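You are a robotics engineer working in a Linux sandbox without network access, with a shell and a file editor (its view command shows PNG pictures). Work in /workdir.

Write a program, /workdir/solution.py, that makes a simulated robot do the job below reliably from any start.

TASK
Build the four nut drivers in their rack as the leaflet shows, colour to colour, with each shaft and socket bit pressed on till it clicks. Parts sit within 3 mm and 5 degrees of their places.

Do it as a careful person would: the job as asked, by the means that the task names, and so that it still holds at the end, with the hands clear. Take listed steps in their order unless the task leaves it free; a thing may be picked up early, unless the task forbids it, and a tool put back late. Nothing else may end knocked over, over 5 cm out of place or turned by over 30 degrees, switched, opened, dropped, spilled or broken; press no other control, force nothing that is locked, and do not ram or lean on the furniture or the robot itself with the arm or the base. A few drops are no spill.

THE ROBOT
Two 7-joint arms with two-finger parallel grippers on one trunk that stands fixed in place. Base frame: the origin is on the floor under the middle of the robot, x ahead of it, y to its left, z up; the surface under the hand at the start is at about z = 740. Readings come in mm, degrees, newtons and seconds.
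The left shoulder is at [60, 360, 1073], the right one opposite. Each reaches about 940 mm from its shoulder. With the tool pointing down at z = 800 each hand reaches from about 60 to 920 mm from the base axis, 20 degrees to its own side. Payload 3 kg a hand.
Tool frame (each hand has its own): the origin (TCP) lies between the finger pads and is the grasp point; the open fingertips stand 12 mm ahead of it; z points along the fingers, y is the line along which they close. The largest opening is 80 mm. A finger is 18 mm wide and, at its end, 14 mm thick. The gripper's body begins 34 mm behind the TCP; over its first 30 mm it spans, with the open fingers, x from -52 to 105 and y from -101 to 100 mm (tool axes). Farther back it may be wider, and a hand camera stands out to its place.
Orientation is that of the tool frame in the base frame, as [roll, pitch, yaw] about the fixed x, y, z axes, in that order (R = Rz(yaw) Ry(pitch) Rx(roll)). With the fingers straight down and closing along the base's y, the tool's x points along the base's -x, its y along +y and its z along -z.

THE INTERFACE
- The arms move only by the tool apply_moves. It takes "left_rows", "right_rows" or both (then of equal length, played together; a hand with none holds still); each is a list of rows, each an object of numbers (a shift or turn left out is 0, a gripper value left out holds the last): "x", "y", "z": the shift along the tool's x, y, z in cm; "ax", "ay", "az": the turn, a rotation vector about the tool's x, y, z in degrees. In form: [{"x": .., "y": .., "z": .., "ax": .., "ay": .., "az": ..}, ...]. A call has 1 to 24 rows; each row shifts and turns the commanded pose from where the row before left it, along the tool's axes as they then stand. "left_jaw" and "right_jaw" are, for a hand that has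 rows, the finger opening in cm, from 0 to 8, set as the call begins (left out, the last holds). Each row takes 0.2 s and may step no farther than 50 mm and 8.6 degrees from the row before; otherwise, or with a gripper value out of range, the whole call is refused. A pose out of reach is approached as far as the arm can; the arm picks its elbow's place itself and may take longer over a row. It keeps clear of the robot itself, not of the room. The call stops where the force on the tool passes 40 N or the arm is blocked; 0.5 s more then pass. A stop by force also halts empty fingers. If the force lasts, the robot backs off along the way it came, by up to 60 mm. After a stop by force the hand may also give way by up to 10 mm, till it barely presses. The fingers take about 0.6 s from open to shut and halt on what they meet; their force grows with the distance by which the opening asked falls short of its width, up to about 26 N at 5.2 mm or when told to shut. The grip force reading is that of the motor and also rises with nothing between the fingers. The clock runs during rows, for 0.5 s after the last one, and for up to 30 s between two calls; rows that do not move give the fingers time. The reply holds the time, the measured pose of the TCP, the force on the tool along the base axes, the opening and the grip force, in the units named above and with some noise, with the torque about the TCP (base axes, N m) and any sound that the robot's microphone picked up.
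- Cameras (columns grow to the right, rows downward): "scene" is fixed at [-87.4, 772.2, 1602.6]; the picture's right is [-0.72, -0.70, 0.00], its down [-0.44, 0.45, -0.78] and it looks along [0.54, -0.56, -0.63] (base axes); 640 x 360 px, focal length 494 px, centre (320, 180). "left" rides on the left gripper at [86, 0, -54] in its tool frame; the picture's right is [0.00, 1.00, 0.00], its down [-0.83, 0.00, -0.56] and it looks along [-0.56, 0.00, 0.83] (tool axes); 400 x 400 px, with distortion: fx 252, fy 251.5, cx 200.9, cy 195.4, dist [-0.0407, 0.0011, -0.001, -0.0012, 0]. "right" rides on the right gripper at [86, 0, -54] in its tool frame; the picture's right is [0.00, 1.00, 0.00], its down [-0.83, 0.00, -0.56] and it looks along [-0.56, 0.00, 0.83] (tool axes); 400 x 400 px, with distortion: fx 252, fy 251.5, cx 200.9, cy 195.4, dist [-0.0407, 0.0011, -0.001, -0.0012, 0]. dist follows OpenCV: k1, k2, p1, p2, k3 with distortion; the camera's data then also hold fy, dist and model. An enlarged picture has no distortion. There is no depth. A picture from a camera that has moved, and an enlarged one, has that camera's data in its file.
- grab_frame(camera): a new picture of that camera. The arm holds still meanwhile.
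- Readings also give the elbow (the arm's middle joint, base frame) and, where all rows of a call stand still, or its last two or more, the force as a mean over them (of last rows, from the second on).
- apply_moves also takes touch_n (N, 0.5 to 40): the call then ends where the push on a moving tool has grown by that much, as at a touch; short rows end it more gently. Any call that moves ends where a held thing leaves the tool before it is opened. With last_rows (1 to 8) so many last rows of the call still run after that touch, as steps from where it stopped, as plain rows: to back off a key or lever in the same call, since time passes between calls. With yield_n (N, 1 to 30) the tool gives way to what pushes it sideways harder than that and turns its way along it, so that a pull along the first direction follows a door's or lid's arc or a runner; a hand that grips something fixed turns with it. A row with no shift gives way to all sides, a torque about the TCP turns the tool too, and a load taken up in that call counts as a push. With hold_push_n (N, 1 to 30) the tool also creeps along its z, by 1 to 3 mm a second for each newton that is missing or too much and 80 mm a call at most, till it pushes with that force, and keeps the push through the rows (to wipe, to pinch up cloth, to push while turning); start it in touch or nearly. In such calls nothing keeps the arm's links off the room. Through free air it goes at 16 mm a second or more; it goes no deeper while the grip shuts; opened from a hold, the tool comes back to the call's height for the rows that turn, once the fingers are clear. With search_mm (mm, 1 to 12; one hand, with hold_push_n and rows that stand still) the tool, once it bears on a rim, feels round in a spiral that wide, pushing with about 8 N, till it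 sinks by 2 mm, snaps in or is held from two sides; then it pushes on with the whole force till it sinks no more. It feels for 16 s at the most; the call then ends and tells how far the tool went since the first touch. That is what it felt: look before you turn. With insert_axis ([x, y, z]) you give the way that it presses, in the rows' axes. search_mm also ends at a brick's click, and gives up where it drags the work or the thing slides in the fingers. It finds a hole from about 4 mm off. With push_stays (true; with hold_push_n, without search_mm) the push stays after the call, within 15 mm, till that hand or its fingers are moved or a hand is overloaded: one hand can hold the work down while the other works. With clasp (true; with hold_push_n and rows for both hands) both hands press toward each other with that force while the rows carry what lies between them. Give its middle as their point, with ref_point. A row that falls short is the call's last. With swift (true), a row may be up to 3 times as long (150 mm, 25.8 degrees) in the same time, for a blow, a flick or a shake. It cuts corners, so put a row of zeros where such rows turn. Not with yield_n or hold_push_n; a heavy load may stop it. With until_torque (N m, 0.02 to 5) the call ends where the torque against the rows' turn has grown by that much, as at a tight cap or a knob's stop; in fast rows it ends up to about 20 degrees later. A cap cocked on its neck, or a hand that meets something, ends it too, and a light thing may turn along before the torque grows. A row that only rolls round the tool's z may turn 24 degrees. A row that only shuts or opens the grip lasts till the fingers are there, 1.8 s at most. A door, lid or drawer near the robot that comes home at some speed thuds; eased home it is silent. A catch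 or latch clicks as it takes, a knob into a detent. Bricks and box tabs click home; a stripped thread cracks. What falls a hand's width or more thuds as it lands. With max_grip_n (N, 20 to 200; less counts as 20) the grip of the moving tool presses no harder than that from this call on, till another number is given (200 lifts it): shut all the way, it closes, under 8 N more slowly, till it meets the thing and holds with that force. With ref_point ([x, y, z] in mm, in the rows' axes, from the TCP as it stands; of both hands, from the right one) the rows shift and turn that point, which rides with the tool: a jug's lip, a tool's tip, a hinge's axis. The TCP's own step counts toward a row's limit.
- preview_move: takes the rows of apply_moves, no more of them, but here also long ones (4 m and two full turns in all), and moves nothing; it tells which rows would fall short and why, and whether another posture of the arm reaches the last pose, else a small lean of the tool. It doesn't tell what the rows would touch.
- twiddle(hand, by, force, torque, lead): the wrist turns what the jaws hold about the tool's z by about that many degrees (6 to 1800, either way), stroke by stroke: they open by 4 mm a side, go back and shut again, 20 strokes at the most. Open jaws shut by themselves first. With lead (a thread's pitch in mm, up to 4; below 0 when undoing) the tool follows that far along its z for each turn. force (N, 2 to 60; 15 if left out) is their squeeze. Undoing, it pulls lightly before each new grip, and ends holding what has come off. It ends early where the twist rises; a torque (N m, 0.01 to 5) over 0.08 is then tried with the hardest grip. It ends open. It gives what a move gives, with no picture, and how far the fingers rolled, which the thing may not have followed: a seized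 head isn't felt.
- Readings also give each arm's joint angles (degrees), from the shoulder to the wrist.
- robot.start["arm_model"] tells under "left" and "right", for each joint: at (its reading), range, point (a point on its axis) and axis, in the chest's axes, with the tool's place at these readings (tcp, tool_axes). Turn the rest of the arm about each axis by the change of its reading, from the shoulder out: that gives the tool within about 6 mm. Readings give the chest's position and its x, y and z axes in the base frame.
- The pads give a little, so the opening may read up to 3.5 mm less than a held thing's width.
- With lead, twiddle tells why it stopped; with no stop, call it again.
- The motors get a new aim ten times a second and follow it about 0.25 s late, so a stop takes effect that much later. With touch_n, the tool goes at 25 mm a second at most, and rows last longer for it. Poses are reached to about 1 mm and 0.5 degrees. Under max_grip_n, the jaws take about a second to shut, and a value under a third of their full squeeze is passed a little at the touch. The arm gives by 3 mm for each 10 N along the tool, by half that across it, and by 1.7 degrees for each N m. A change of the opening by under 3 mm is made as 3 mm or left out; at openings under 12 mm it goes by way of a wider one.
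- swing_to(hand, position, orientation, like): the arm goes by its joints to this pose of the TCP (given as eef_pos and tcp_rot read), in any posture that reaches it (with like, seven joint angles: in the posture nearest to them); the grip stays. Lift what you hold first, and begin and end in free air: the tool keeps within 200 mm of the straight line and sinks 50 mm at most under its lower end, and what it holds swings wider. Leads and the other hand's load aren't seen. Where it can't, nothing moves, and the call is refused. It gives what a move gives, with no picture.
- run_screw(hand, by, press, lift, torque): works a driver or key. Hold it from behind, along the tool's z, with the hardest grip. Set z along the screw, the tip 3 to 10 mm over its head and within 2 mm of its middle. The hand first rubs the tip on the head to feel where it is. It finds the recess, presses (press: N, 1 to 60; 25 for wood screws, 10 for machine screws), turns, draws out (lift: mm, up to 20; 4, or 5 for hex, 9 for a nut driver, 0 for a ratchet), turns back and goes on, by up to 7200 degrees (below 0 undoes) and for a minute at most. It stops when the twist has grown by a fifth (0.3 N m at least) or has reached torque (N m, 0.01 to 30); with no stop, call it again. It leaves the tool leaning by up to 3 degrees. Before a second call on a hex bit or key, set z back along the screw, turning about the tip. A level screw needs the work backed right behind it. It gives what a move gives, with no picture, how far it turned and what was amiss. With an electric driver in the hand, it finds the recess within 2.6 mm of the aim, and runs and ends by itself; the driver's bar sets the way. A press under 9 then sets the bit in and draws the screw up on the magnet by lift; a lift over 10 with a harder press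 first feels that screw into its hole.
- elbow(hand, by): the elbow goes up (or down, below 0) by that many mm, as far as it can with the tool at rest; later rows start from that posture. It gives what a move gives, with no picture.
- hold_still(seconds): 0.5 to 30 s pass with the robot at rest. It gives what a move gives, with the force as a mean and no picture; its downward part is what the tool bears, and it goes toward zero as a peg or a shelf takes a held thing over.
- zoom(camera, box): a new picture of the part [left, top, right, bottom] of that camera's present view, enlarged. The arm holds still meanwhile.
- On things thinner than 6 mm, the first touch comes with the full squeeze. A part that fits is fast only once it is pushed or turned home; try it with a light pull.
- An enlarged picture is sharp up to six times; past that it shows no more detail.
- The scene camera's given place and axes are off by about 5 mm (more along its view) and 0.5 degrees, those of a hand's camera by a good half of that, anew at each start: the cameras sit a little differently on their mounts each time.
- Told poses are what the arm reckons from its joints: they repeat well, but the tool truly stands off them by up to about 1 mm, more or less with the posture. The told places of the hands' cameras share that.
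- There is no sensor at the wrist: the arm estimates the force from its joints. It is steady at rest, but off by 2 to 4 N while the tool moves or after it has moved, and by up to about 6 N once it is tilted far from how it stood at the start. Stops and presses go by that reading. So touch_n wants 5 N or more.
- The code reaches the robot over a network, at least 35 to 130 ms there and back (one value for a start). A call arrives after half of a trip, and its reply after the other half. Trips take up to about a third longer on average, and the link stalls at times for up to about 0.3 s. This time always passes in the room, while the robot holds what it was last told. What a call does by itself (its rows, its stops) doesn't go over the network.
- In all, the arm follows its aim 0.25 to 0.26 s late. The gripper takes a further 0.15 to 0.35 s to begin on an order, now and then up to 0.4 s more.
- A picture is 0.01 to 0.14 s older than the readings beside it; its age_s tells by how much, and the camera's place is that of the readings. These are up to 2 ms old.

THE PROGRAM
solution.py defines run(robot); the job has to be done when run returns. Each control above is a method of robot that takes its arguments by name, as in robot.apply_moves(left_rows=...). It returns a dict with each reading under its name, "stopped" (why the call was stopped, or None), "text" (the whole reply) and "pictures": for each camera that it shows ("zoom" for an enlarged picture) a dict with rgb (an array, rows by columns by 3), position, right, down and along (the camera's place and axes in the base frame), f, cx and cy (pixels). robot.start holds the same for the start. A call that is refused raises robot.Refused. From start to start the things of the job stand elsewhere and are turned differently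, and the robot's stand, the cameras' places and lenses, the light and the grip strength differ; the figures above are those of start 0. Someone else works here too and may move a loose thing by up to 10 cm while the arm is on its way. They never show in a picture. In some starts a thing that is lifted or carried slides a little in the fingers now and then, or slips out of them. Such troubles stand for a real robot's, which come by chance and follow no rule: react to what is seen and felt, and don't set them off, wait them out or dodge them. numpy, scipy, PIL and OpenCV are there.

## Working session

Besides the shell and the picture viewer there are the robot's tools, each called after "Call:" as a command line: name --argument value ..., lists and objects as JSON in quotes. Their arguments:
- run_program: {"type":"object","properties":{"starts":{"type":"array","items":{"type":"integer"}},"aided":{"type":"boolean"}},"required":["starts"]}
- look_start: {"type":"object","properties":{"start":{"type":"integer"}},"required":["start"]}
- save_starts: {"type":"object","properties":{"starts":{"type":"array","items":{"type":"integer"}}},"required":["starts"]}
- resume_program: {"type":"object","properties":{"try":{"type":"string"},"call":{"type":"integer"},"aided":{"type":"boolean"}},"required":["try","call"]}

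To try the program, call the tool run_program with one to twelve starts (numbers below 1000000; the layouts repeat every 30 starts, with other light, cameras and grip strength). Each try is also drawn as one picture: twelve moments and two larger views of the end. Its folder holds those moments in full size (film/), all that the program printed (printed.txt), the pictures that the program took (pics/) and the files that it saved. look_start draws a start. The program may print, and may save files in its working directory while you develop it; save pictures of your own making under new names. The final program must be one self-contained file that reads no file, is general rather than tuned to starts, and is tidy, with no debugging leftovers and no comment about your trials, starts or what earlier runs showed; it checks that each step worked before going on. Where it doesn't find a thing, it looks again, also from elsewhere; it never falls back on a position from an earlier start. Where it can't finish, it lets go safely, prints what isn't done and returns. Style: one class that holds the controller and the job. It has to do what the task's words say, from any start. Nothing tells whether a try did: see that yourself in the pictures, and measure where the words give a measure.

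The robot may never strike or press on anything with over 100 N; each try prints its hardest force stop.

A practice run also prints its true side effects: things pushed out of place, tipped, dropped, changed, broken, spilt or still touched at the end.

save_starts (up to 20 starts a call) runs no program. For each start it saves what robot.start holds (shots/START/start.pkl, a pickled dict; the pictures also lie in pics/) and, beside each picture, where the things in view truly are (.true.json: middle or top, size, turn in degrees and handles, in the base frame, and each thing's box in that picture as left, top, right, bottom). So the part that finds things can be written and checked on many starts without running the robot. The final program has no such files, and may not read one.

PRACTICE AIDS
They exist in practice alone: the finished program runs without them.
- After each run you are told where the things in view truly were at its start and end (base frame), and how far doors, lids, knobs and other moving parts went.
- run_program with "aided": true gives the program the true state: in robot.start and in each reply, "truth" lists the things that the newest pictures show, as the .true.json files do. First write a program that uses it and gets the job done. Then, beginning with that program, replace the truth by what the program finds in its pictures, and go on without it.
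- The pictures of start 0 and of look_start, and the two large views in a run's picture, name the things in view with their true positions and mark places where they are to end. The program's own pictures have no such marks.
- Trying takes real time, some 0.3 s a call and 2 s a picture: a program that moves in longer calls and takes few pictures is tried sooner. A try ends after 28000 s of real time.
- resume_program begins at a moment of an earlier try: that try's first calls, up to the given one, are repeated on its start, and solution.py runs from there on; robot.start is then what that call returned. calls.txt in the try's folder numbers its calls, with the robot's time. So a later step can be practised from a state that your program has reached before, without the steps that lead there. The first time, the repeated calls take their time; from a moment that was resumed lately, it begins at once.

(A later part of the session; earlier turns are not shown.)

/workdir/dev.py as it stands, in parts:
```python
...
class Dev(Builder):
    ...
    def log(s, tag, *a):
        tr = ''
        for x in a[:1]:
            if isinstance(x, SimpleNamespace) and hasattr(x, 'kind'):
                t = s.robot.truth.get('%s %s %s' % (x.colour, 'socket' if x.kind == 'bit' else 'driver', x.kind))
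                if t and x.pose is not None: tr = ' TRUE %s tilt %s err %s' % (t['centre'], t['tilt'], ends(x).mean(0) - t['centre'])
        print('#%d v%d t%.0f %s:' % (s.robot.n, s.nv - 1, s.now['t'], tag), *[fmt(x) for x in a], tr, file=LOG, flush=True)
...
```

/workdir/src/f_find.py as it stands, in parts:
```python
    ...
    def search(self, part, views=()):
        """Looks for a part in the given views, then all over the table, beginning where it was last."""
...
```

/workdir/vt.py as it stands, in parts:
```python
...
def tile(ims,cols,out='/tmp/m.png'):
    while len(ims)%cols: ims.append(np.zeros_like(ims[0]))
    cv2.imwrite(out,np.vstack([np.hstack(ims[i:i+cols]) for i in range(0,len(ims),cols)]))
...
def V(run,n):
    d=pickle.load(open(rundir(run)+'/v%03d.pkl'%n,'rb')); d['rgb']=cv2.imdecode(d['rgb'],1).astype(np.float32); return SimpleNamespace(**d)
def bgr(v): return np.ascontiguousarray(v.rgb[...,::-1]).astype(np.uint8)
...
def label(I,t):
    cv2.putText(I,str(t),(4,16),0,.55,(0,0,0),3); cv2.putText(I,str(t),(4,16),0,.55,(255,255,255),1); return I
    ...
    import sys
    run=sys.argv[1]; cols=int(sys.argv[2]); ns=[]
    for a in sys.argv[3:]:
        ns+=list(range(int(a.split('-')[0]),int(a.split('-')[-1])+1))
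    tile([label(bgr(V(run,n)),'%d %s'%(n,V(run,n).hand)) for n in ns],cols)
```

Call:
run_program --starts '[0,3,7,26,11,16]' --aided true

```text
start 0: the program ran to its end; ended at 865 s after 625 calls; force stops 0; side effects: none; picture: runs/026_start0/film.png
truly, at the start (base frame, mm): red driver handle middle [630.0, -245.0, 762.0], turned -90.0 degrees; yellow driver handle middle [630.0, 240.0, 762.0], turned -90.0 degrees; green driver handle middle [630.0, -180.0, 762.0], turned -90.0 degrees; blue driver handle middle [630.0, 305.0, 762.0], turned -90.0 degrees; red driver shaft middle [520.0, 190.0, 800.0], turned -90.0 degrees; red socket bit middle [504.0, -227.0, 755.0], turned 94.0 degrees; yellow driver shaft middle [520.0, 90.0, 800.0], turned -90.0 degrees; yellow socket bit middle [592.0, -312.0, 747.0], turned 107.0 degrees; green driver shaft middle [520.0, 240.0, 800.0], turned -90.0 degrees; green socket bit middle [695.0, -311.0, 748.0], turned 158.0 degrees; blue driver shaft middle [520.0, 140.0, 800.0], turned -90.0 degrees; blue socket bit middle [505.0, 42.0, 758.0], turned -104.0 degrees; driver board middle [600.0, 30.0, 762.0], turned -90.0 degrees; driver rack middle [645.0, 30.0, 772.0], turned -90.0 degrees; nut driver leaflet middle [902.0, 92.0, 873.0], turned -93.0 degrees
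truly, at the end (base frame, mm): red driver handle middle [646.0, 126.0, 808.0], turned 0.0 degrees; yellow driver handle middle [646.0, 61.0, 808.0], turned -103.0 degrees; green driver handle middle [646.0, -2.0, 808.0], turned 35.0 degrees; blue driver handle middle [645.0, -66.0, 808.0], turned -120.0 degrees; red driver shaft middle [646.0, 126.0, 870.0], turned 2.0 degrees; red socket bit middle [646.0, 126.0, 923.0], turned -79.0 degrees; yellow driver shaft middle [646.0, 61.0, 870.0], turned -20.0 degrees; yellow socket bit middle [646.0, 61.0, 923.0], turned -27.0 degrees; green driver shaft middle [646.0, -2.0, 870.0], turned 32.0 degrees; green socket bit middle [646.0, -2.0, 923.0], turned -50.0 degrees; blue driver shaft middle [645.0, -66.0, 870.0], turned -135.0 degrees; blue socket bit middle [645.0, -66.0, 923.0], turned 133.0 degrees
 t 864.8 cpu 44.162318983

start 3: the program ran to its end; ended at 984 s after 670 calls; force stops 0; side effects: none; picture: runs/026_start3/film.png
truly, at the start (base frame, mm): red driver handle middle [530.0, -345.0, 762.0], turned -90.0 degrees; yellow driver handle middle [530.0, 140.0, 762.0], turned -90.0 degrees; green driver handle middle [530.0, -280.0, 762.0], turned -90.0 degrees; blue driver handle middle [530.0, 205.0, 762.0], turned -90.0 degrees; red driver shaft middle [420.0, 90.0, 800.0], turned -90.0 degrees; red socket bit middle [343.0, -7.0, 746.0], turned -158.0 degrees; yellow driver shaft middle [420.0, -10.0, 800.0], turned -90.0 degrees; yellow socket bit middle [398.0, -309.0, 756.0], turned 23.0 degrees; green driver shaft middle [420.0, 140.0, 800.0], turned -90.0 degrees; green socket bit middle [470.0, -131.0, 757.0], turned -23.0 degrees; blue driver shaft middle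 [420.0, 40.0, 800.0], turned -90.0 degrees; blue socket bit middle [363.0, -135.0, 749.0], turned 106.0 degrees; nut driver leaflet middle [746.0, -61.0, 873.0], turned -87.0 degrees; driver rack middle [545.0, -70.0, 772.0], turned -90.0 degrees; driver board middle [500.0, -70.0, 762.0], turned -90.0 degrees; yellow t-shirt middle [773.0, -521.0, 772.0], its own corners (two of the hem, then the upper outer ends) [[694.0, -525.0, 741.0], [766.0, -517.0, 741.0], [822.0, -619.0, 741.0], [718.0, -444.0, 741.0]], the middle of its top edge [857.0, -543.0, 745.0], 20% lying open
truly, at the end (base frame, mm): red driver handle middle [544.0, 26.0, 808.0], turned 166.0 degrees; yellow driver handle middle [546.0, -38.0, 808.0], turned 61.0 degrees; green driver handle middle [545.0, -103.0, 808.0], turned 150.0 degrees; blue driver handle middle [545.0, -166.0, 808.0], turned 62.0 degrees; red driver shaft middle [544.0, 26.0, 870.0], turned -41.0 degrees; red socket bit middle [544.0, 26.0, 923.0], turned 56.0 degrees; yellow driver shaft middle [546.0, -38.0, 870.0], turned -152.0 degrees; yellow socket bit middle [546.0, -38.0, 923.0], turned 36.0 degrees; green driver shaft middle [545.0, -103.0, 870.0], turned 74.0 degrees; green socket bit middle [510.0, -19.0, 766.0], turned 33.0 degrees; blue driver shaft middle [545.0, -166.0, 870.0], turned -131.0 degrees; blue socket bit middle [545.0, -166.0, 923.0], turned 57.0 degrees
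gb:unseen t 983.7 cpu 65.709501126

start 7: the program ran to its end; ended at 1003 s after 680 calls; force stops 0; side effects: none; picture: runs/026_start7/film.png
truly, at the start (base frame, mm): red driver handle middle [530.0, -245.0, 762.0], turned -90.0 degrees; yellow driver handle middle [530.0, 240.0, 762.0], turned -90.0 degrees; green driver handle middle [530.0, -180.0, 762.0], turned -90.0 degrees; blue driver handle middle [530.0, 305.0, 762.0], turned -90.0 degrees; red driver shaft middle [420.0, 190.0, 800.0], turned -90.0 degrees; red socket bit middle [390.0, -136.0, 755.0], turned -4.0 degrees; yellow driver shaft middle [420.0, 90.0, 800.0], turned -90.0 degrees; yellow socket bit middle [335.0, 114.0, 747.0], turned 144.0 degrees; green driver shaft middle [420.0, 240.0, 800.0], turned -90.0 degrees; green socket bit middle [684.0, -246.0, 748.0], turned -9.0 degrees; blue driver shaft middle [420.0, 140.0, 800.0], turned -90.0 degrees; blue socket bit middle [539.0, -304.0, 749.0], turned -53.0 degrees; driver rack middle [545.0, 30.0, 772.0], turned -90.0 degrees; driver board middle [500.0, 30.0, 762.0], turned -90.0 degrees; nut driver leaflet middle [795.0, 164.0, 873.0], turned -72.0 degrees; yellow t-shirt middle [773.0, -421.0, 772.0], its own corners (two of the hem, then the upper outer ends) [[694.0, -425.0, 741.0], [766.0, -417.0, 741.0], [822.0, -519.0, 741.0], [718.0, -344.0, 741.0]], the middle of its top edge [857.0, -443.0, 745.0], 20% lying open
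truly, at the end (base frame, mm): red driver handle middle [546.0, 125.0, 808.0], turned 13.0 degrees; yellow driver handle middle [545.0, 63.0, 808.0], turned -120.0 degrees; green driver handle middle [545.0, -2.0, 808.0], turned 150.0 degrees; blue driver handle middle [546.0, -66.0, 808.0], turned -84.0 degrees; red driver shaft middle [546.0, 125.0, 870.0], turned 76.0 degrees; red socket bit middle [546.0, 125.0, 923.0], turned -9.0 degrees; yellow driver shaft middle [545.0, 63.0, 870.0], turned -71.0 degrees; yellow socket bit middle [545.0, 63.0, 923.0], turned 14.0 degrees; green driver shaft middle [545.0, -2.0, 870.0], turned 74.0 degrees; green socket bit middle [449.0, 5.0, 761.0], turned -109.0 degrees; blue driver shaft middle [546.0, -66.0, 870.0], turned 57.0 degrees; blue socket bit middle [546.0, -66.0, 923.0], turned 63.0 degrees; new gear middle [640.0, -700.0, 767.0], turned -90.0 degrees
gb:unseen t 1003.3 cpu 51.800534824

start 26: the program ran to its end; ended at 1193 s after 804 calls; force stops 0; side effects: none; picture: runs/026_start26/film.png
truly, at the start (base frame, mm): red driver handle middle [580.0, -245.0, 762.0], turned -90.0 degrees; yellow driver handle middle [580.0, 240.0, 762.0], turned -90.0 degrees; green driver handle middle [580.0, -180.0, 762.0], turned -90.0 degrees; blue driver handle middle [580.0, 305.0, 762.0], turned -90.0 degrees; red driver shaft middle [470.0, 190.0, 800.0], turned -90.0 degrees; red socket bit middle [395.0, -77.0, 746.0], turned -19.0 degrees; yellow driver shaft middle [470.0, 90.0, 800.0], turned -90.0 degrees; yellow socket bit middle [412.0, 84.0, 747.0], turned -68.0 degrees; green driver shaft middle [470.0, 240.0, 800.0], turned -90.0 degrees; green socket bit middle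 [411.0, 157.0, 752.0], turned -179.0 degrees; blue driver shaft middle [470.0, 140.0, 800.0], turned -90.0 degrees; blue socket bit middle [498.0, -295.0, 749.0], turned 2.0 degrees; driver rack middle [595.0, 30.0, 772.0], turned -90.0 degrees; driver board middle [550.0, 30.0, 762.0], turned -90.0 degrees; nut driver leaflet middle [801.0, 65.0, 873.0], turned -89.0 degrees
truly, at the end (base frame, mm): red driver handle middle [595.0, 126.0, 808.0], turned 150.0 degrees; yellow driver handle middle [596.0, 62.0, 808.0], turned -89.0 degrees; green driver handle middle [595.0, -3.0, 808.0], turned 155.0 degrees; blue driver handle middle [595.0, -67.0, 808.0], turned -113.0 degrees; red driver shaft middle [595.0, 126.0, 870.0], turned -75.0 degrees; red socket bit middle [517.0, 60.0, 761.0], turned -67.0 degrees; yellow driver shaft middle [596.0, 62.0, 870.0], turned -59.0 degrees; yellow socket bit middle [596.0, 62.0, 923.0], turned -142.0 degrees; green driver shaft middle [595.0, -3.0, 870.0], turned -6.0 degrees; green socket bit middle [595.0, -3.0, 923.0], turned 92.0 degrees; blue driver shaft middle [595.0, -67.0, 870.0], turned -65.0 degrees; blue socket bit middle [595.0, -67.0, 923.0], turned 33.0 degrees; new gear middle [690.0, -700.0, 767.0], turned -90.0 degrees
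rs:unseen rb:unseen t 1192.8 cpu 89.056600923

start 11: the program ran to its end; ended at 1546 s after 952 calls; force stops 0; side effects: none; picture: runs/026_start11/film.png
truly, at the start (base frame, mm): red driver handle middle [480.0, -345.0, 762.0], turned -90.0 degrees; yellow driver handle middle [480.0, 140.0, 762.0], turned -90.0 degrees; green driver handle middle [480.0, -280.0, 762.0], turned -90.0 degrees; blue driver handle middle [480.0, 205.0, 762.0], turned -90.0 degrees; red driver shaft middle [370.0, 90.0, 800.0], turned -90.0 degrees; red socket bit middle [567.0, -120.0, 755.0], turned 33.0 degrees; yellow driver shaft middle [370.0, -10.0, 800.0], turned -90.0 degrees; yellow socket bit middle [340.0, 38.0, 756.0], turned -155.0 degrees; green driver shaft middle [370.0, 140.0, 800.0], turned -90.0 degrees; green socket bit middle [362.0, -74.0, 757.0], turned -25.0 degrees; blue driver shaft middle [370.0, 40.0, 800.0], turned -90.0 degrees; blue socket bit middle [404.0, 88.0, 758.0], turned 6.0 degrees; driver rack middle [495.0, -70.0, 772.0], turned -90.0 degrees; nut driver leaflet middle [726.0, 35.0, 873.0], turned -96.0 degrees; yellow t-shirt middle [723.0, -521.0, 772.0], its own corners (two of the hem, then the upper outer ends) [[644.0, -525.0, 741.0], [716.0, -517.0, 741.0], [772.0, -619.0, 741.0], [668.0, -444.0, 741.0]], the middle of its top edge [807.0, -543.0, 745.0], 20% lying open; driver board middle [450.0, -70.0, 762.0], turned -90.0 degrees
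truly, at the end (base frame, mm): red driver handle middle [495.0, 25.0, 808.0], turned -27.0 degrees; yellow driver handle middle [495.0, -37.0, 808.0], turned 60.0 degrees; green driver handle middle [495.0, -102.0, 808.0], turned -51.0 degrees; blue driver handle middle [495.0, -165.0, 808.0], turned -86.0 degrees; red driver shaft middle [495.0, 25.0, 870.0], turned 79.0 degrees; red socket bit middle [495.0, 25.0, 923.0], turned -12.0 degrees; yellow driver shaft middle [495.0, -37.0, 870.0], turned -164.0 degrees; green driver shaft middle [495.0, -102.0, 870.0], turned 73.0 degrees; blue driver shaft middle [495.0, -165.0, 870.0], turned -57.0 degrees; blue socket bit middle [495.0, -165.0, 923.0], turned 36.0 degrees; new gear middle [590.0, -800.0, 767.0], turned -90.0 degrees; yellow t-shirt middle [723.0, -521.0, 772.0], its own corners (two of the hem, then the upper outer ends) [[644.0, -525.0, 741.0], [716.0, -517.0, 741.0], [772.0, -619.0, 741.0], [668.0, -444.0, 741.0]], the middle of its top edge [807.0, -543.0, 745.0], 20% lying open
yb:unseen gb:unseen t 1546.2 cpu 94.567221978

start 16: the program ran to its end; ended at 1144 s after 801 calls; force stops 0; side effects: none; picture: runs/026_start16/film.png
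truly, at the start (base frame, mm): red driver handle middle [630.0, -195.0, 762.0], turned -90.0 degrees; yellow driver handle middle [630.0, 290.0, 762.0], turned -90.0 degrees; green driver handle middle [630.0, -130.0, 762.0], turned -90.0 degrees; blue driver handle middle [630.0, 355.0, 762.0], turned -90.0 degrees; red driver shaft middle [520.0, 240.0, 800.0], turned -90.0 degrees; red socket bit middle [757.0, 128.0, 746.0], turned -173.0 degrees; yellow driver shaft middle [520.0, 140.0, 800.0], turned -90.0 degrees; yellow socket bit middle [556.0, -142.0, 756.0], turned 36.0 degrees; green driver shaft middle [520.0, 290.0, 800.0], turned -90.0 degrees; green socket bit middle [446.0, 303.0, 748.0], turned 56.0 degrees; blue driver shaft middle [520.0, 190.0, 800.0], turned -90.0 degrees; blue socket bit middle [455.0, -190.0, 749.0], turned 104.0 degrees; driver board middle [600.0, 80.0, 762.0], turned -90.0 degrees; driver rack middle [645.0, 80.0, 772.0], turned -90.0 degrees
truly, at the end (base frame, mm): red driver handle middle [646.0, 176.0, 808.0], turned -24.0 degrees; yellow driver handle middle [751.0, 14.0, 753.0], turned 10.0 degrees; green driver handle middle [646.0, 48.0, 808.0], turned -17.0 degrees; blue driver handle middle [645.0, -17.0, 808.0], turned -101.0 degrees; red driver shaft middle [646.0, 176.0, 870.0], turned -61.0 degrees; red socket bit middle [646.0, 176.0, 923.0], turned -142.0 degrees; yellow driver shaft middle [520.0, 140.0, 800.0], turned -90.0 degrees; yellow socket bit middle [556.0, -142.0, 756.0], turned 36.0 degrees; green driver shaft middle [646.0, 48.0, 870.0], turned -45.0 degrees; green socket bit middle [646.0, 48.0, 923.0], turned -36.0 degrees; blue driver shaft middle [645.0, -17.0, 870.0], turned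 -23.0 degrees; blue socket bit middle [645.0, -17.0, 923.0], turned -29.0 degrees
yh:loose ys:loose yb:loose t 1144.3 cpu 72.320472543
```

```bash
cd /workdir; cat > sm.py <<'E'
import sys,re,glob
def short(l):
    l=re.sub(r'(\d)\.(\d)\d',r'\1.\2',l); l=re.sub(r'\s+',' ',l); l=l.replace('[ ','[').replace(' ]',']')
    l=re.sub(r' J \[.*?\]','',l); l=re.sub(r'stopped in row (\d+).*',r'STOP\1',l); return l.strip()
def lines(r):
    a,_,b=r.partition('.'); return open(glob.glob('/workdir/runs/%03d_start%s/log.txt'%(int(a),b))[0]).read().split('\n')
if __name__=='__main__':
    if '.' in sys.argv[1]:
        lo,hi=int(sys.argv[2]),int(sys.argv[3]); pat=sys.argv[4] if len(sys.argv)>4 else ''
        for l in lines(sys.argv[1]):
            m=re.match(r'#(\d+)',l)
            if (not m or lo<=int(m.group(1))<=hi) and re.search(pat,l) and l: print(short(l)[:250])
    else:
        for d in sorted(glob.glob('/workdir/runs/%03d_start*'%int(sys.argv[1]))):
            print('==',d.split('/')[-1],open(d+'/printed.txt').read().strip()[-200:]); cur=''; last=None; out=[]
            for l in open(d+'/log.txt'):
                m=re.search(r'plan: <(\w+) (\w+)',l)
                if m: cur=m.group(1)[0]+m.group(2)[0]
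                if re.search('SETBACK|no way|refused|Traceback|Error|touched|put down',l):
                    k=re.sub(r'^#\d+ v\d+ t\d+ ','',short(l)).replace('SETBACK: ','')
                    k=re.sub(r'(touched|put down|no way):.*',r'\1',k)[:70]
                    if (cur,k)==last: out[-1]+='+'
                    else: out.append('%s %s %s'%(l.split()[0],cur,k))
                    last=cur,k
            print('; '.join(out))
E
python sm.py 26
```

```text
== 026_start0 t 864.8 cpu 44.162318983
#434 gb put down; #458 gb build it does not show between the fingers
== 026_start11 yb:unseen gb:unseen t 1546.2 cpu 94.567221978
#121 rb put down; #174 gh build it is not where it was; #191 gh build the fingers missed it+; #280 bh build it slipped out of the fingers; #515 yb put down; #535 yb build it slipped out of the fingers; #570 yb put down; #592 yb build it slipped out of the fingers; #664 yb search it is nowhere to be seen+; #738 gb build it is not where it was; #766 gb search it is nowhere to be seen+; #852 bb put down
== 026_start16 yh:loose ys:loose yb:loose t 1144.3 cpu 72.320472543
#69 rb put down; #80 yh build it is not where it was; #146 yh build it does not go in+; #180 yh put down; #181 yh build something lies in the way; #195 yh put down; #196 yh build something lies in the way; #210 yh put down; #211 yh build something lies in the way; #225 yh put down; #226 yh build something lies in the way; #240 yh put down; #241 yh build something lies in the way; #255 yh put down; #256 yh build something lies in the way; #270 yh put down; #271 yh build something lies in the way; #285 yh put down; #286 yh build something lies in the way; #299 yh put down; #300 yh build something lies in the way; #341 yh build its place does not look as it should; #344 yh build it slipped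 out of the fingers; #358 yh build no hand gets at it; #613 gb build it does not show between the fingers+; #719 bb put down; #787 bb build no hand gets at it+++++
== 026_start26 rs:unseen rb:unseen t 1192.8 cpu 89.056600923
#68 yh build no hand gets at it; #81 yh build the fingers missed it++++; #492 rb build it slipped out of the fingers; #523 rb search it is nowhere to be seen+; #565 bb put down; #721 yb put down
== 026_start3 gb:unseen t 983.7 cpu 65.709501126
#406 gb put down; #443 gb build it slipped out of the fingers; #472 gb search it is nowhere to be seen+; #585 bb put down
== 026_start7 gb:unseen t 1003.3 cpu 51.800534824
#161 rh build it slipped out of the fingers; #456 gb build it slipped out of the fingers; #488 gb search it is nowhere to be seen+; #578 bb put down
```

```bash
cd /workdir; python sm.py 26.3 385 460 | cut -c1-220; echo; python sm.py 26.7 425 475| cut -c1-220
```

```text
#385 v68 t605 turn 6.1: right [547.2 -36.6 943.4] [-179.9 0.2 -111.2] F [0.8 -0.2 9.8] w 12.4
#386 v68 t607 turn 5.6: right [546.9 -36.6 942.9] [180.0 0.2 -86.8] F [0.4 -1.3 9.2] w 12.4
#387 v68 t609 turn 1.3: right [546.8 -37.3 938.6] [179.9 0.0 -63.1] F [0.7 0.3 8.4] w 12.6
#388 v68 t610 press -2.6: right [547.9 -36.3 934.7] [-179.7 -0.1 -63.1] F [-0.5 -1.3 22.1] w 12.4 snap
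#389 v68 t611 eased -2.4: right [547.0 -36.9 934.9] [-179.9 0.3 -63.0] F [0.7 -1.5 10.0] w 12.4 snap
#393 v69 t615 sits: <yellow bit [545.3 -39.0 920.2] ax [-0.0 0.0 1.] m [0.9]> [-0.1 -0.6 -0.7] TRUE [546.0, -38.0, 923.0] tilt 0 err [-0.7 -1.0 -1.2]
#393 v69 t615 plan: <green bit loose [468. -132.3 756.6] ax [0.5 0.8 -0.] m []> right False -12.7 ([467.3 -130.6 763.9] [-180. 12. 163.3]) 40.1 12.5 [3.1 -12.0 6.8] TRUE [470.0, -131.0, 757.0] tilt 90 err [-1.2 -0.1 -0.3
#399 v70 t626 refit: <green bit loose [470.2 -133.4 756.6] ax [0.5 0.8 -0.] m [0.9]> ([462.2 -141.7 756.6] [-179.8 -90. 58.1]) TRUE [470.0, -131.0, 757.0] tilt 90 err [1.1 -1.1 -0.3]
#402 v70 t631 grip: right [469.5 -131.7 764.3] [180.0 11.9 162.1] F [-0.1 0.0 0.6] w 24.4 snap
#406 v70 t636 put down: ([396.9 -319.4 764.5] [180. 0. 89.7]) 7.6
#408 v70 t640 down: right [397.2 -319.3 764.4] [179.8 0.0 89.8] F [-0.3 0.2 1.7] w 24.4 snap STOP7
#412 v71 t643 refit: <green bit loose [394.9 -322.0 756.5] ax [1. 0.0 0.] m [0.9]> ([384.7 -319.2 756.6] [-90. -0. -90.3]) TRUE [397.0, -319.0, 757.0] tilt 90 err [-0.5 -3.0 -0.4]
#412 v71 t643 plan: <green bit loose [394.9 -322.0 756.5] ax [1. 0.0 0.] m [0.9]> left True -1.4 ([385.2 -322.2 762.5] [-180. 0. -179.1]) 27.3 1.3 [1.3 0. 6.] TRUE [397.0, -319.0, 757.0] tilt 90 err [-0.5 -3.0 -0.4]
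#419 v72 t655 refit: <green bit loose [396.2 -318.8 756.5] ax [1. 0.0 -0.0] m [0.8]> ([383.9 -322.2 756.5] [-90. 0. -89.1]) TRUE [397.0, -319.0, 757.0] tilt 90 err [0.7 0.1 -0.4]
#422 v72 t659 grip: left [386.9 -319.0 761.6] [-179.8 -0.3 -178.7] F [-1.3 0.5 0.2] w 14.6 snap
#424 v72 t661 meeting: [([469.1 50.1 939.] [180. 88. 90.])] -4.5
#433 v74 t676 offered: <green bit held [468.4 44.8 948.2] ax [-0. -0.0 1.] m [0.5, 0.6]> [-0.4 -0.1 -0.0] [-1. -0. 0.0] [[0.1 -0.0 -0.0] [-0.3 0.7 0.0]] TRUE [469.0, 46.0, 947.0] tilt 2 err [-0.5 -1.1 2.7]
#436 v74 t681 grip: right [469.0 44.2 962.8] [-177.6 -0.3 0.0] F [1.0 1.6 2.1] w 14.4 snap
#443 v74 t692 swing (IK diff [9. 2. 0. -2. 0. -1. -63.] late -0.8): right [511.4 -24.6 994.2] [-179.5 0.8 -63.2] F [1.3 -0.6 1.0] w 0.0 snapthud stopped (right hand): the held thing left the tool; the commanded pose
#443 v74 t692 SETBACK: build it slipped out of the fingers
#446 v75 t698 strays: <green bit unseen [511.4 -24.6 740.] ax [1. 0. 0.] m [0.5, 0.6]> [[1.3 [508.5 -17.4 757.]]] TRUE [509.0, -19.0, 766.0] tilt 0 err [3.9 -5.6 -26.]
#452 v77 t705 identify: <green bit [508.1 -18.5 767.1] ax [-0.0 -0.0 1.] m [0.7, 0.4]> [[b 0.2] [b 0.2] [b 0.2] [b 0.6]] 0.1 TRUE [509.0, -19.0, 766.0] tilt 0 err [-0.9 0.4 2.6]
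#457 v78 t713 strays: <green bit unseen [511.4 -24.6 740.] ax [1. 0. 0.] m [0.5, 0.6]> [[0.8 [508.4 -16.6 757.]]] TRUE [509.0, -19.0, 766.0] tilt 0 err [3.9 -5.6 -26.]
#459 v79 t716 strays: <green bit unseen [511.4 -24.6 740.] ax [1. 0. 0.] m [0.5, 0.6]> [] TRUE [509.0, -19.0, 766.0] tilt 0 err [3.9 -5.6 -26.]

#426 v73 t641 sits: <yellow bit [544.6 61.9 920.] ax [-0.0 -0.0 1.] m [0.9]> [-0.1 1.3 -0.9] TRUE [545.0, 63.0, 923.0] tilt 1 err [-0.4 -1.1 -1.5]
#426 v73 t641 plan: <green bit loose [685.1 -245.1 747.6] ax [-0.1 -0.9 -0.] m []> right True -8.8 ([686.5 -235.5 753.6] [180. -0. 81.9]) 27.3 1.3 [1.3 0. 6.] TRUE [684.0, -246.0, 748.0] tilt 90 err [0.9 -0.6 -0.3]
#430 v74 t651 refit: <green bit loose [686.4 -246.1 747.6] ax [-0.1 -0.9 -0.0] m [0.9]> ([686.6 -234.3 747.6] [-179.7 -90. -98.4]) TRUE [684.0, -246.0, 748.0] tilt 90 err [2.2 -1.6 -0.3]
#434 v74 t656 grip: right [688.2 -237.0 754.0] [-179.9 -0.4 82.0] F [-0.7 0.9 1.4] w 14.4 snap
#436 v74 t658 meeting: [([370.7 27.7 899.] [-180. 88. -90.])] -3.1
#444 v76 t674 offered: <green bit held [370.4 33.5 908.7] ax [0. 0.0 1.] m [0.5, 0.7]> [-0.2 -0.0 -0.7] [-1. 0. -0.0] [[0.1 0.0 -0.0] [-0.2 -0.5 0.2]] TRUE [371.0, 34.0, 909.0] tilt 2 err [-0.6 -0.3 1.2]
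#450 v76 t680 grip: left [371.1 34.4 922.2] [178.5 0.5 -0.1] F [1.2 -1.4 0.9] w 14.4 snap
#456 v76 t691 swing (IK diff [3. -9. 1. 19. 4. -11. -72.] late -0.8): left [448.4 4.7 957.4] [179.6 1.6 59.8] F [-0.6 1.6 -0.7] w 0.0 snapthud stopped (left hand): the held thing left the tool; the commanded pose
#456 v76 t691 SETBACK: build it slipped out of the fingers
#459 v77 t696 strays: <green bit unseen [448.4 4.7 740.] ax [1. 0. 0.] m [0.5, 0.7]> [] TRUE [449.0, 5.0, 761.0] tilt 0 err [0.9 -0.3 -21.]
#463 v78 t704 strays: <green bit unseen [448.4 4.7 740.] ax [1. 0. 0.] m [0.5, 0.7]> [[1.9 [442.3 4.2 757.]]] TRUE [449.0, 5.0, 761.0] tilt 0 err [0.9 -0.3 -21.]
#474 v81 t724 strays: <green bit unseen [448.4 4.7 740.] ax [1. 0. 0.] m [0.5, 0.7]> [] TRUE [449.0, 5.0, 761.0] tilt 0 err [0.9 -0.3 -21.]
```

```bash
cd /workdir; export OMP_NUM_THREADS=1; cat >> vt.py <<'E'
E
python - <<'E'
s=open('/workdir/vt.py').read()
s=s.replace("""    run=sys.argv[1]; cols=int(sys.argv[2]); ns=[]
    for a in sys.argv[3:]:
        ns+=list(range(int(a.split('-')[0]),int(a.split('-')[-1])+1))
    tile([label(bgr(V(run,n)),'%d %s'%(n,V(run,n).hand)) for n in ns],cols)""","""    run=sys.argv[1]; cols=int(sys.argv[2]); ns=[]
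    for a in sys.argv[3:]:
        if '.' in a: run=a
        else: ns+=[(run,n) for n in range(int(a.split('-')[0]),int(a.split('-')[-1])+1)]
    tile([label(bgr(V(r,n)),'%s %d %s'%(r,n,V(r,n).hand)) for r,n in ns],cols)""")
open('/workdir/vt.py','w').write(s)
E
python vt.py 26.3 4 75-78 26.7 77-80; python sm.py 26.26 485 530 | cut -c1-200 | head -12;  python sm.py 26.11 520 760 'grip:|SETB|offer|ident|found|refit|swing'| cut -c1-200 | head -40
```

```text
#486 v87 t738 grip: left [472.3 38.1 925.0] [178.3 0.0 -20.2] F [-0.9 0.4 3.1] w 10.8 snap
#492 v87 t749 swing (IK diff [5. -2. 4. 11. 1. -9. -92.] late -1.3): left [519.2 63.8 949.5] [179.6 0.9 34.5] F [-0.3 1.7 0.5] w 0.0 snapthud stopped (left hand): the held thing left the tool; the com
#492 v87 t749 SETBACK: build it slipped out of the fingers
#495 v88 t755 strays: <red bit unseen [519.2 63.8 740.] ax [1. 0. 0.] m [0.3, 0.9]> [] TRUE [517.0, 60.0, 761.0] tilt 0 err [3.7 3.8 -21.]
#497 v89 t757 strays: <red bit unseen [519.2 63.8 740.] ax [1. 0. 0.] m [0.3, 0.9]> [] TRUE [517.0, 60.0, 761.0] tilt 0 err [3.7 3.8 -21.]
#501 v90 t762 strays: <red bit unseen [519.2 63.8 740.] ax [1. 0. 0.] m [0.3, 0.9]> [[1.4 [514.9 53.1 757.]]] TRUE [517.0, 60.0, 761.0] tilt 0 err [3.7 3.8 -21.]
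#509 v92 t776 identify: <red bit [513.8 61.5 754.7] ax [0.0 -0.0 1.] m [0.1, 0.6]> [[b 0.1] [b 0.1] [b 0.2] [b 0.3]] 0.2 TRUE [517.0, 60.0, 761.0] tilt 0 err [-3.1 1.5 -4.7]
#512 v93 t780 strays: <red bit unseen [519.2 63.8 740.] ax [1. 0. 0.] m [0.3, 0.9]> [[1.7 [517.9 64.2 757.]]] TRUE [517.0, 60.0, 761.0] tilt 0 err [3.7 3.8 -21.]
#515 v94 t786 strays: <red bit unseen [519.2 63.8 740.] ax [1. 0. 0.] m [0.3, 0.9]> [[1.3 [518.6 56.9 757.]]] TRUE [517.0, 60.0, 761.0] tilt 0 err [3.7 3.8 -21.]
#517 v95 t789 strays: <red bit unseen [519.2 63.8 740.] ax [1. 0. 0.] m [0.3, 0.9]> [[1.5 [515.1 63.8 757.]]] TRUE [517.0, 60.0, 761.0] tilt 0 err [3.7 3.8 -21.]
#519 v96 t791 strays: <red bit unseen [519.2 63.8 740.] ax [1. 0. 0.] m [0.3, 0.9]> [[1.6 [515.0 62.5 757.]]] TRUE [517.0, 60.0, 761.0] tilt 0 err [3.7 3.8 -21.]
#521 v97 t795 strays: <red bit unseen [519.2 63.8 740.] ax [1. 0. 0.] m [0.3, 0.9]> [[1.1 [520.0 55.3 757.]]] TRUE [517.0, 60.0, 761.0] tilt 0 err [3.7 3.8 -21.]
#521 v109 t861 refit: <yellow bit loose [408.5 -118.8 755.8] ax [1. -0.0 -0.] m [0.9]> ([400.1 -118.6 755.8] [-90. 45. -90.2]) TRUE [409.0, -119.0, 756.0] tilt 90 err [1.0 0.0 -0.1]
#528 v110 t872 refit: <yellow bit loose [407.6 -119.0 755.7] ax [1. -0.0 -0.0] m [0.9]> ([397.5 -118.7 755.8] [-90.1 45. -90.9]) TRUE [409.0, -119.0, 756.0] tilt 90 err [0.1 -0.1 -0.2]
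#532 v110 t878 grip: left [397.9 -118.8 762.5] [-180.0 -0.3 178.7] F [0.5 -0.7 -1.7] w 12.9 snap
#535 v110 t883 swing (IK diff [5. 19. 5. -10. -37. -34. 64.] late 0.1): left [385.7 -58.5 840.1] [-167.7 -1.2 165.2] F [0.4 0.6 -0.8] w 0.0 snap stopped (left hand): the held thing left the tool; the 
#535 v110 t883 swing (IK diff [19. 49. 4. -36. -99. -56. 165.] late -2.4): left [385.7 -58.5 840.1] [-167.7 -1.2 165.2] F [0.4 0.6 -0.8] w 0.0 snap stopped (left hand): the held thing left the tool; t
#535 v110 t883 SETBACK: build it slipped out of the fingers
#545 v113 t902 identify: <yellow bit [751.4 -467.7 766.8] ax [-0.9 -0.1 -0.0] m [0.3, 0.0]> [[b 0.1] [b 0.1] [b 0.1] [b 0.2]] 0.6 TRUE [388.0, -119.0, 756.0] tilt 90 err [361.9 -348.9 10.7]
#552 v115 t918 identify: <yellow bit [388.4 -118.7 758.5] ax [-0.9 0.3 -0.0] m [0.7, 0.8]> [[b 0.3] [b 0.6] [b 0.8] [b 0.8]] 0.5 TRUE [388.0, -119.0, 756.0] tilt 90 err [-0.9 0.8 2.5]
#552 v115 t918 found: <yellow bit loose [388.3 -118.8 755.8] ax [-0.9 0.3 -0.] m [0.9]> TRUE [388.0, -119.0, 756.0] tilt 90 err [-1. 0.7 -0.1]
#558 v116 t930 refit: <yellow bit loose [389.8 -119.7 755.8] ax [-0.9 0.4 0.0] m [0.9]> ([398.5 -123.0 755.8] [176.8 -90. 160.8]) TRUE [388.0, -119.0, 756.0] tilt 90 err [0.4 -0.1 -0.1]
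#565 v116 t939 grip: left [393.7 -121.3 761.7] [-180.0 -0.4 156.4] F [-0.5 0.0 -1.0] w 12.8 snapthud
#576 v117 t956 refit: <yellow bit loose [412.2 -216.2 755.8] ax [1. 0. -0.] m [0.9]> ([400.6 -218.2 755.8] [-90. -45. -90.2]) TRUE [414.0, -217.0, 756.0] tilt 90 err [-0.2 0.7 -0.1]
#581 v118 t966 refit: <yellow bit loose [412.3 -216.6 755.8] ax [1. 0. -0.0] m [0.9]> ([401.2 -216.3 755.8] [-90.2 -45. -89.6]) TRUE [414.0, -217.0, 756.0] tilt 90 err [-0.1 0.3 -0.1]
#586 v118 t972 grip: left [402.6 -216.7 762.9] [179.9 -0.5 180.0] F [-0.3 1.3 0.4] w 12.6 snapthud
#592 v118 t984 swing (IK diff [0. -0. -0. 0. 0. -0. -0.] late 1.0): left [309.7 51.0 1059.0] [179.1 88.1 89.2] F [-0.4 -1.8 -3.9] w 0.0 snapthudthud stopped (left hand): the held thing left the tool; 
#592 v118 t984 SETBACK: build it slipped out of the fingers
#660 v143 t1096 identify: <yellow bit [655.0 -543.6 737.6] ax [-0.3 -0.3 0.8] m [0.4, 0.2]> [[b 0.2] [b 0.2] [b 0.2] [b 0.3]] 0.0 TRUE [224.0, -30.0, 53.0] tilt 90 err [430.5 -514.0 686.]
#664 v145 t1104 SETBACK: search it is nowhere to be seen
#729 v166 t1212 identify: <yellow bit [655.4 -544.4 738.1] ax [-0.2 -0.3 0.8] m [0.4, 0.2]> [[b 0.2] [b 0.2] [b 0.2] [b 0.3]] 0.0 TRUE [224.0, -30.0, 53.0] tilt 90 err [431.0 -514.9 686.4]
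#733 v168 t1220 SETBACK: search it is nowhere to be seen
#738 v169 t1230 refit: <green bit loose [361.8 -71.1 756.6] ax [-0.3 -0.9 0.] m [0.0]> ([365.7 -60.8 756.6] [1.4 -90. 67.4]) TRUE [161.0, -4.0, 54.0] tilt 90 err [200.2 -68.5 702.6]
#738 v169 t1230 SETBACK: build it is not where it was
```

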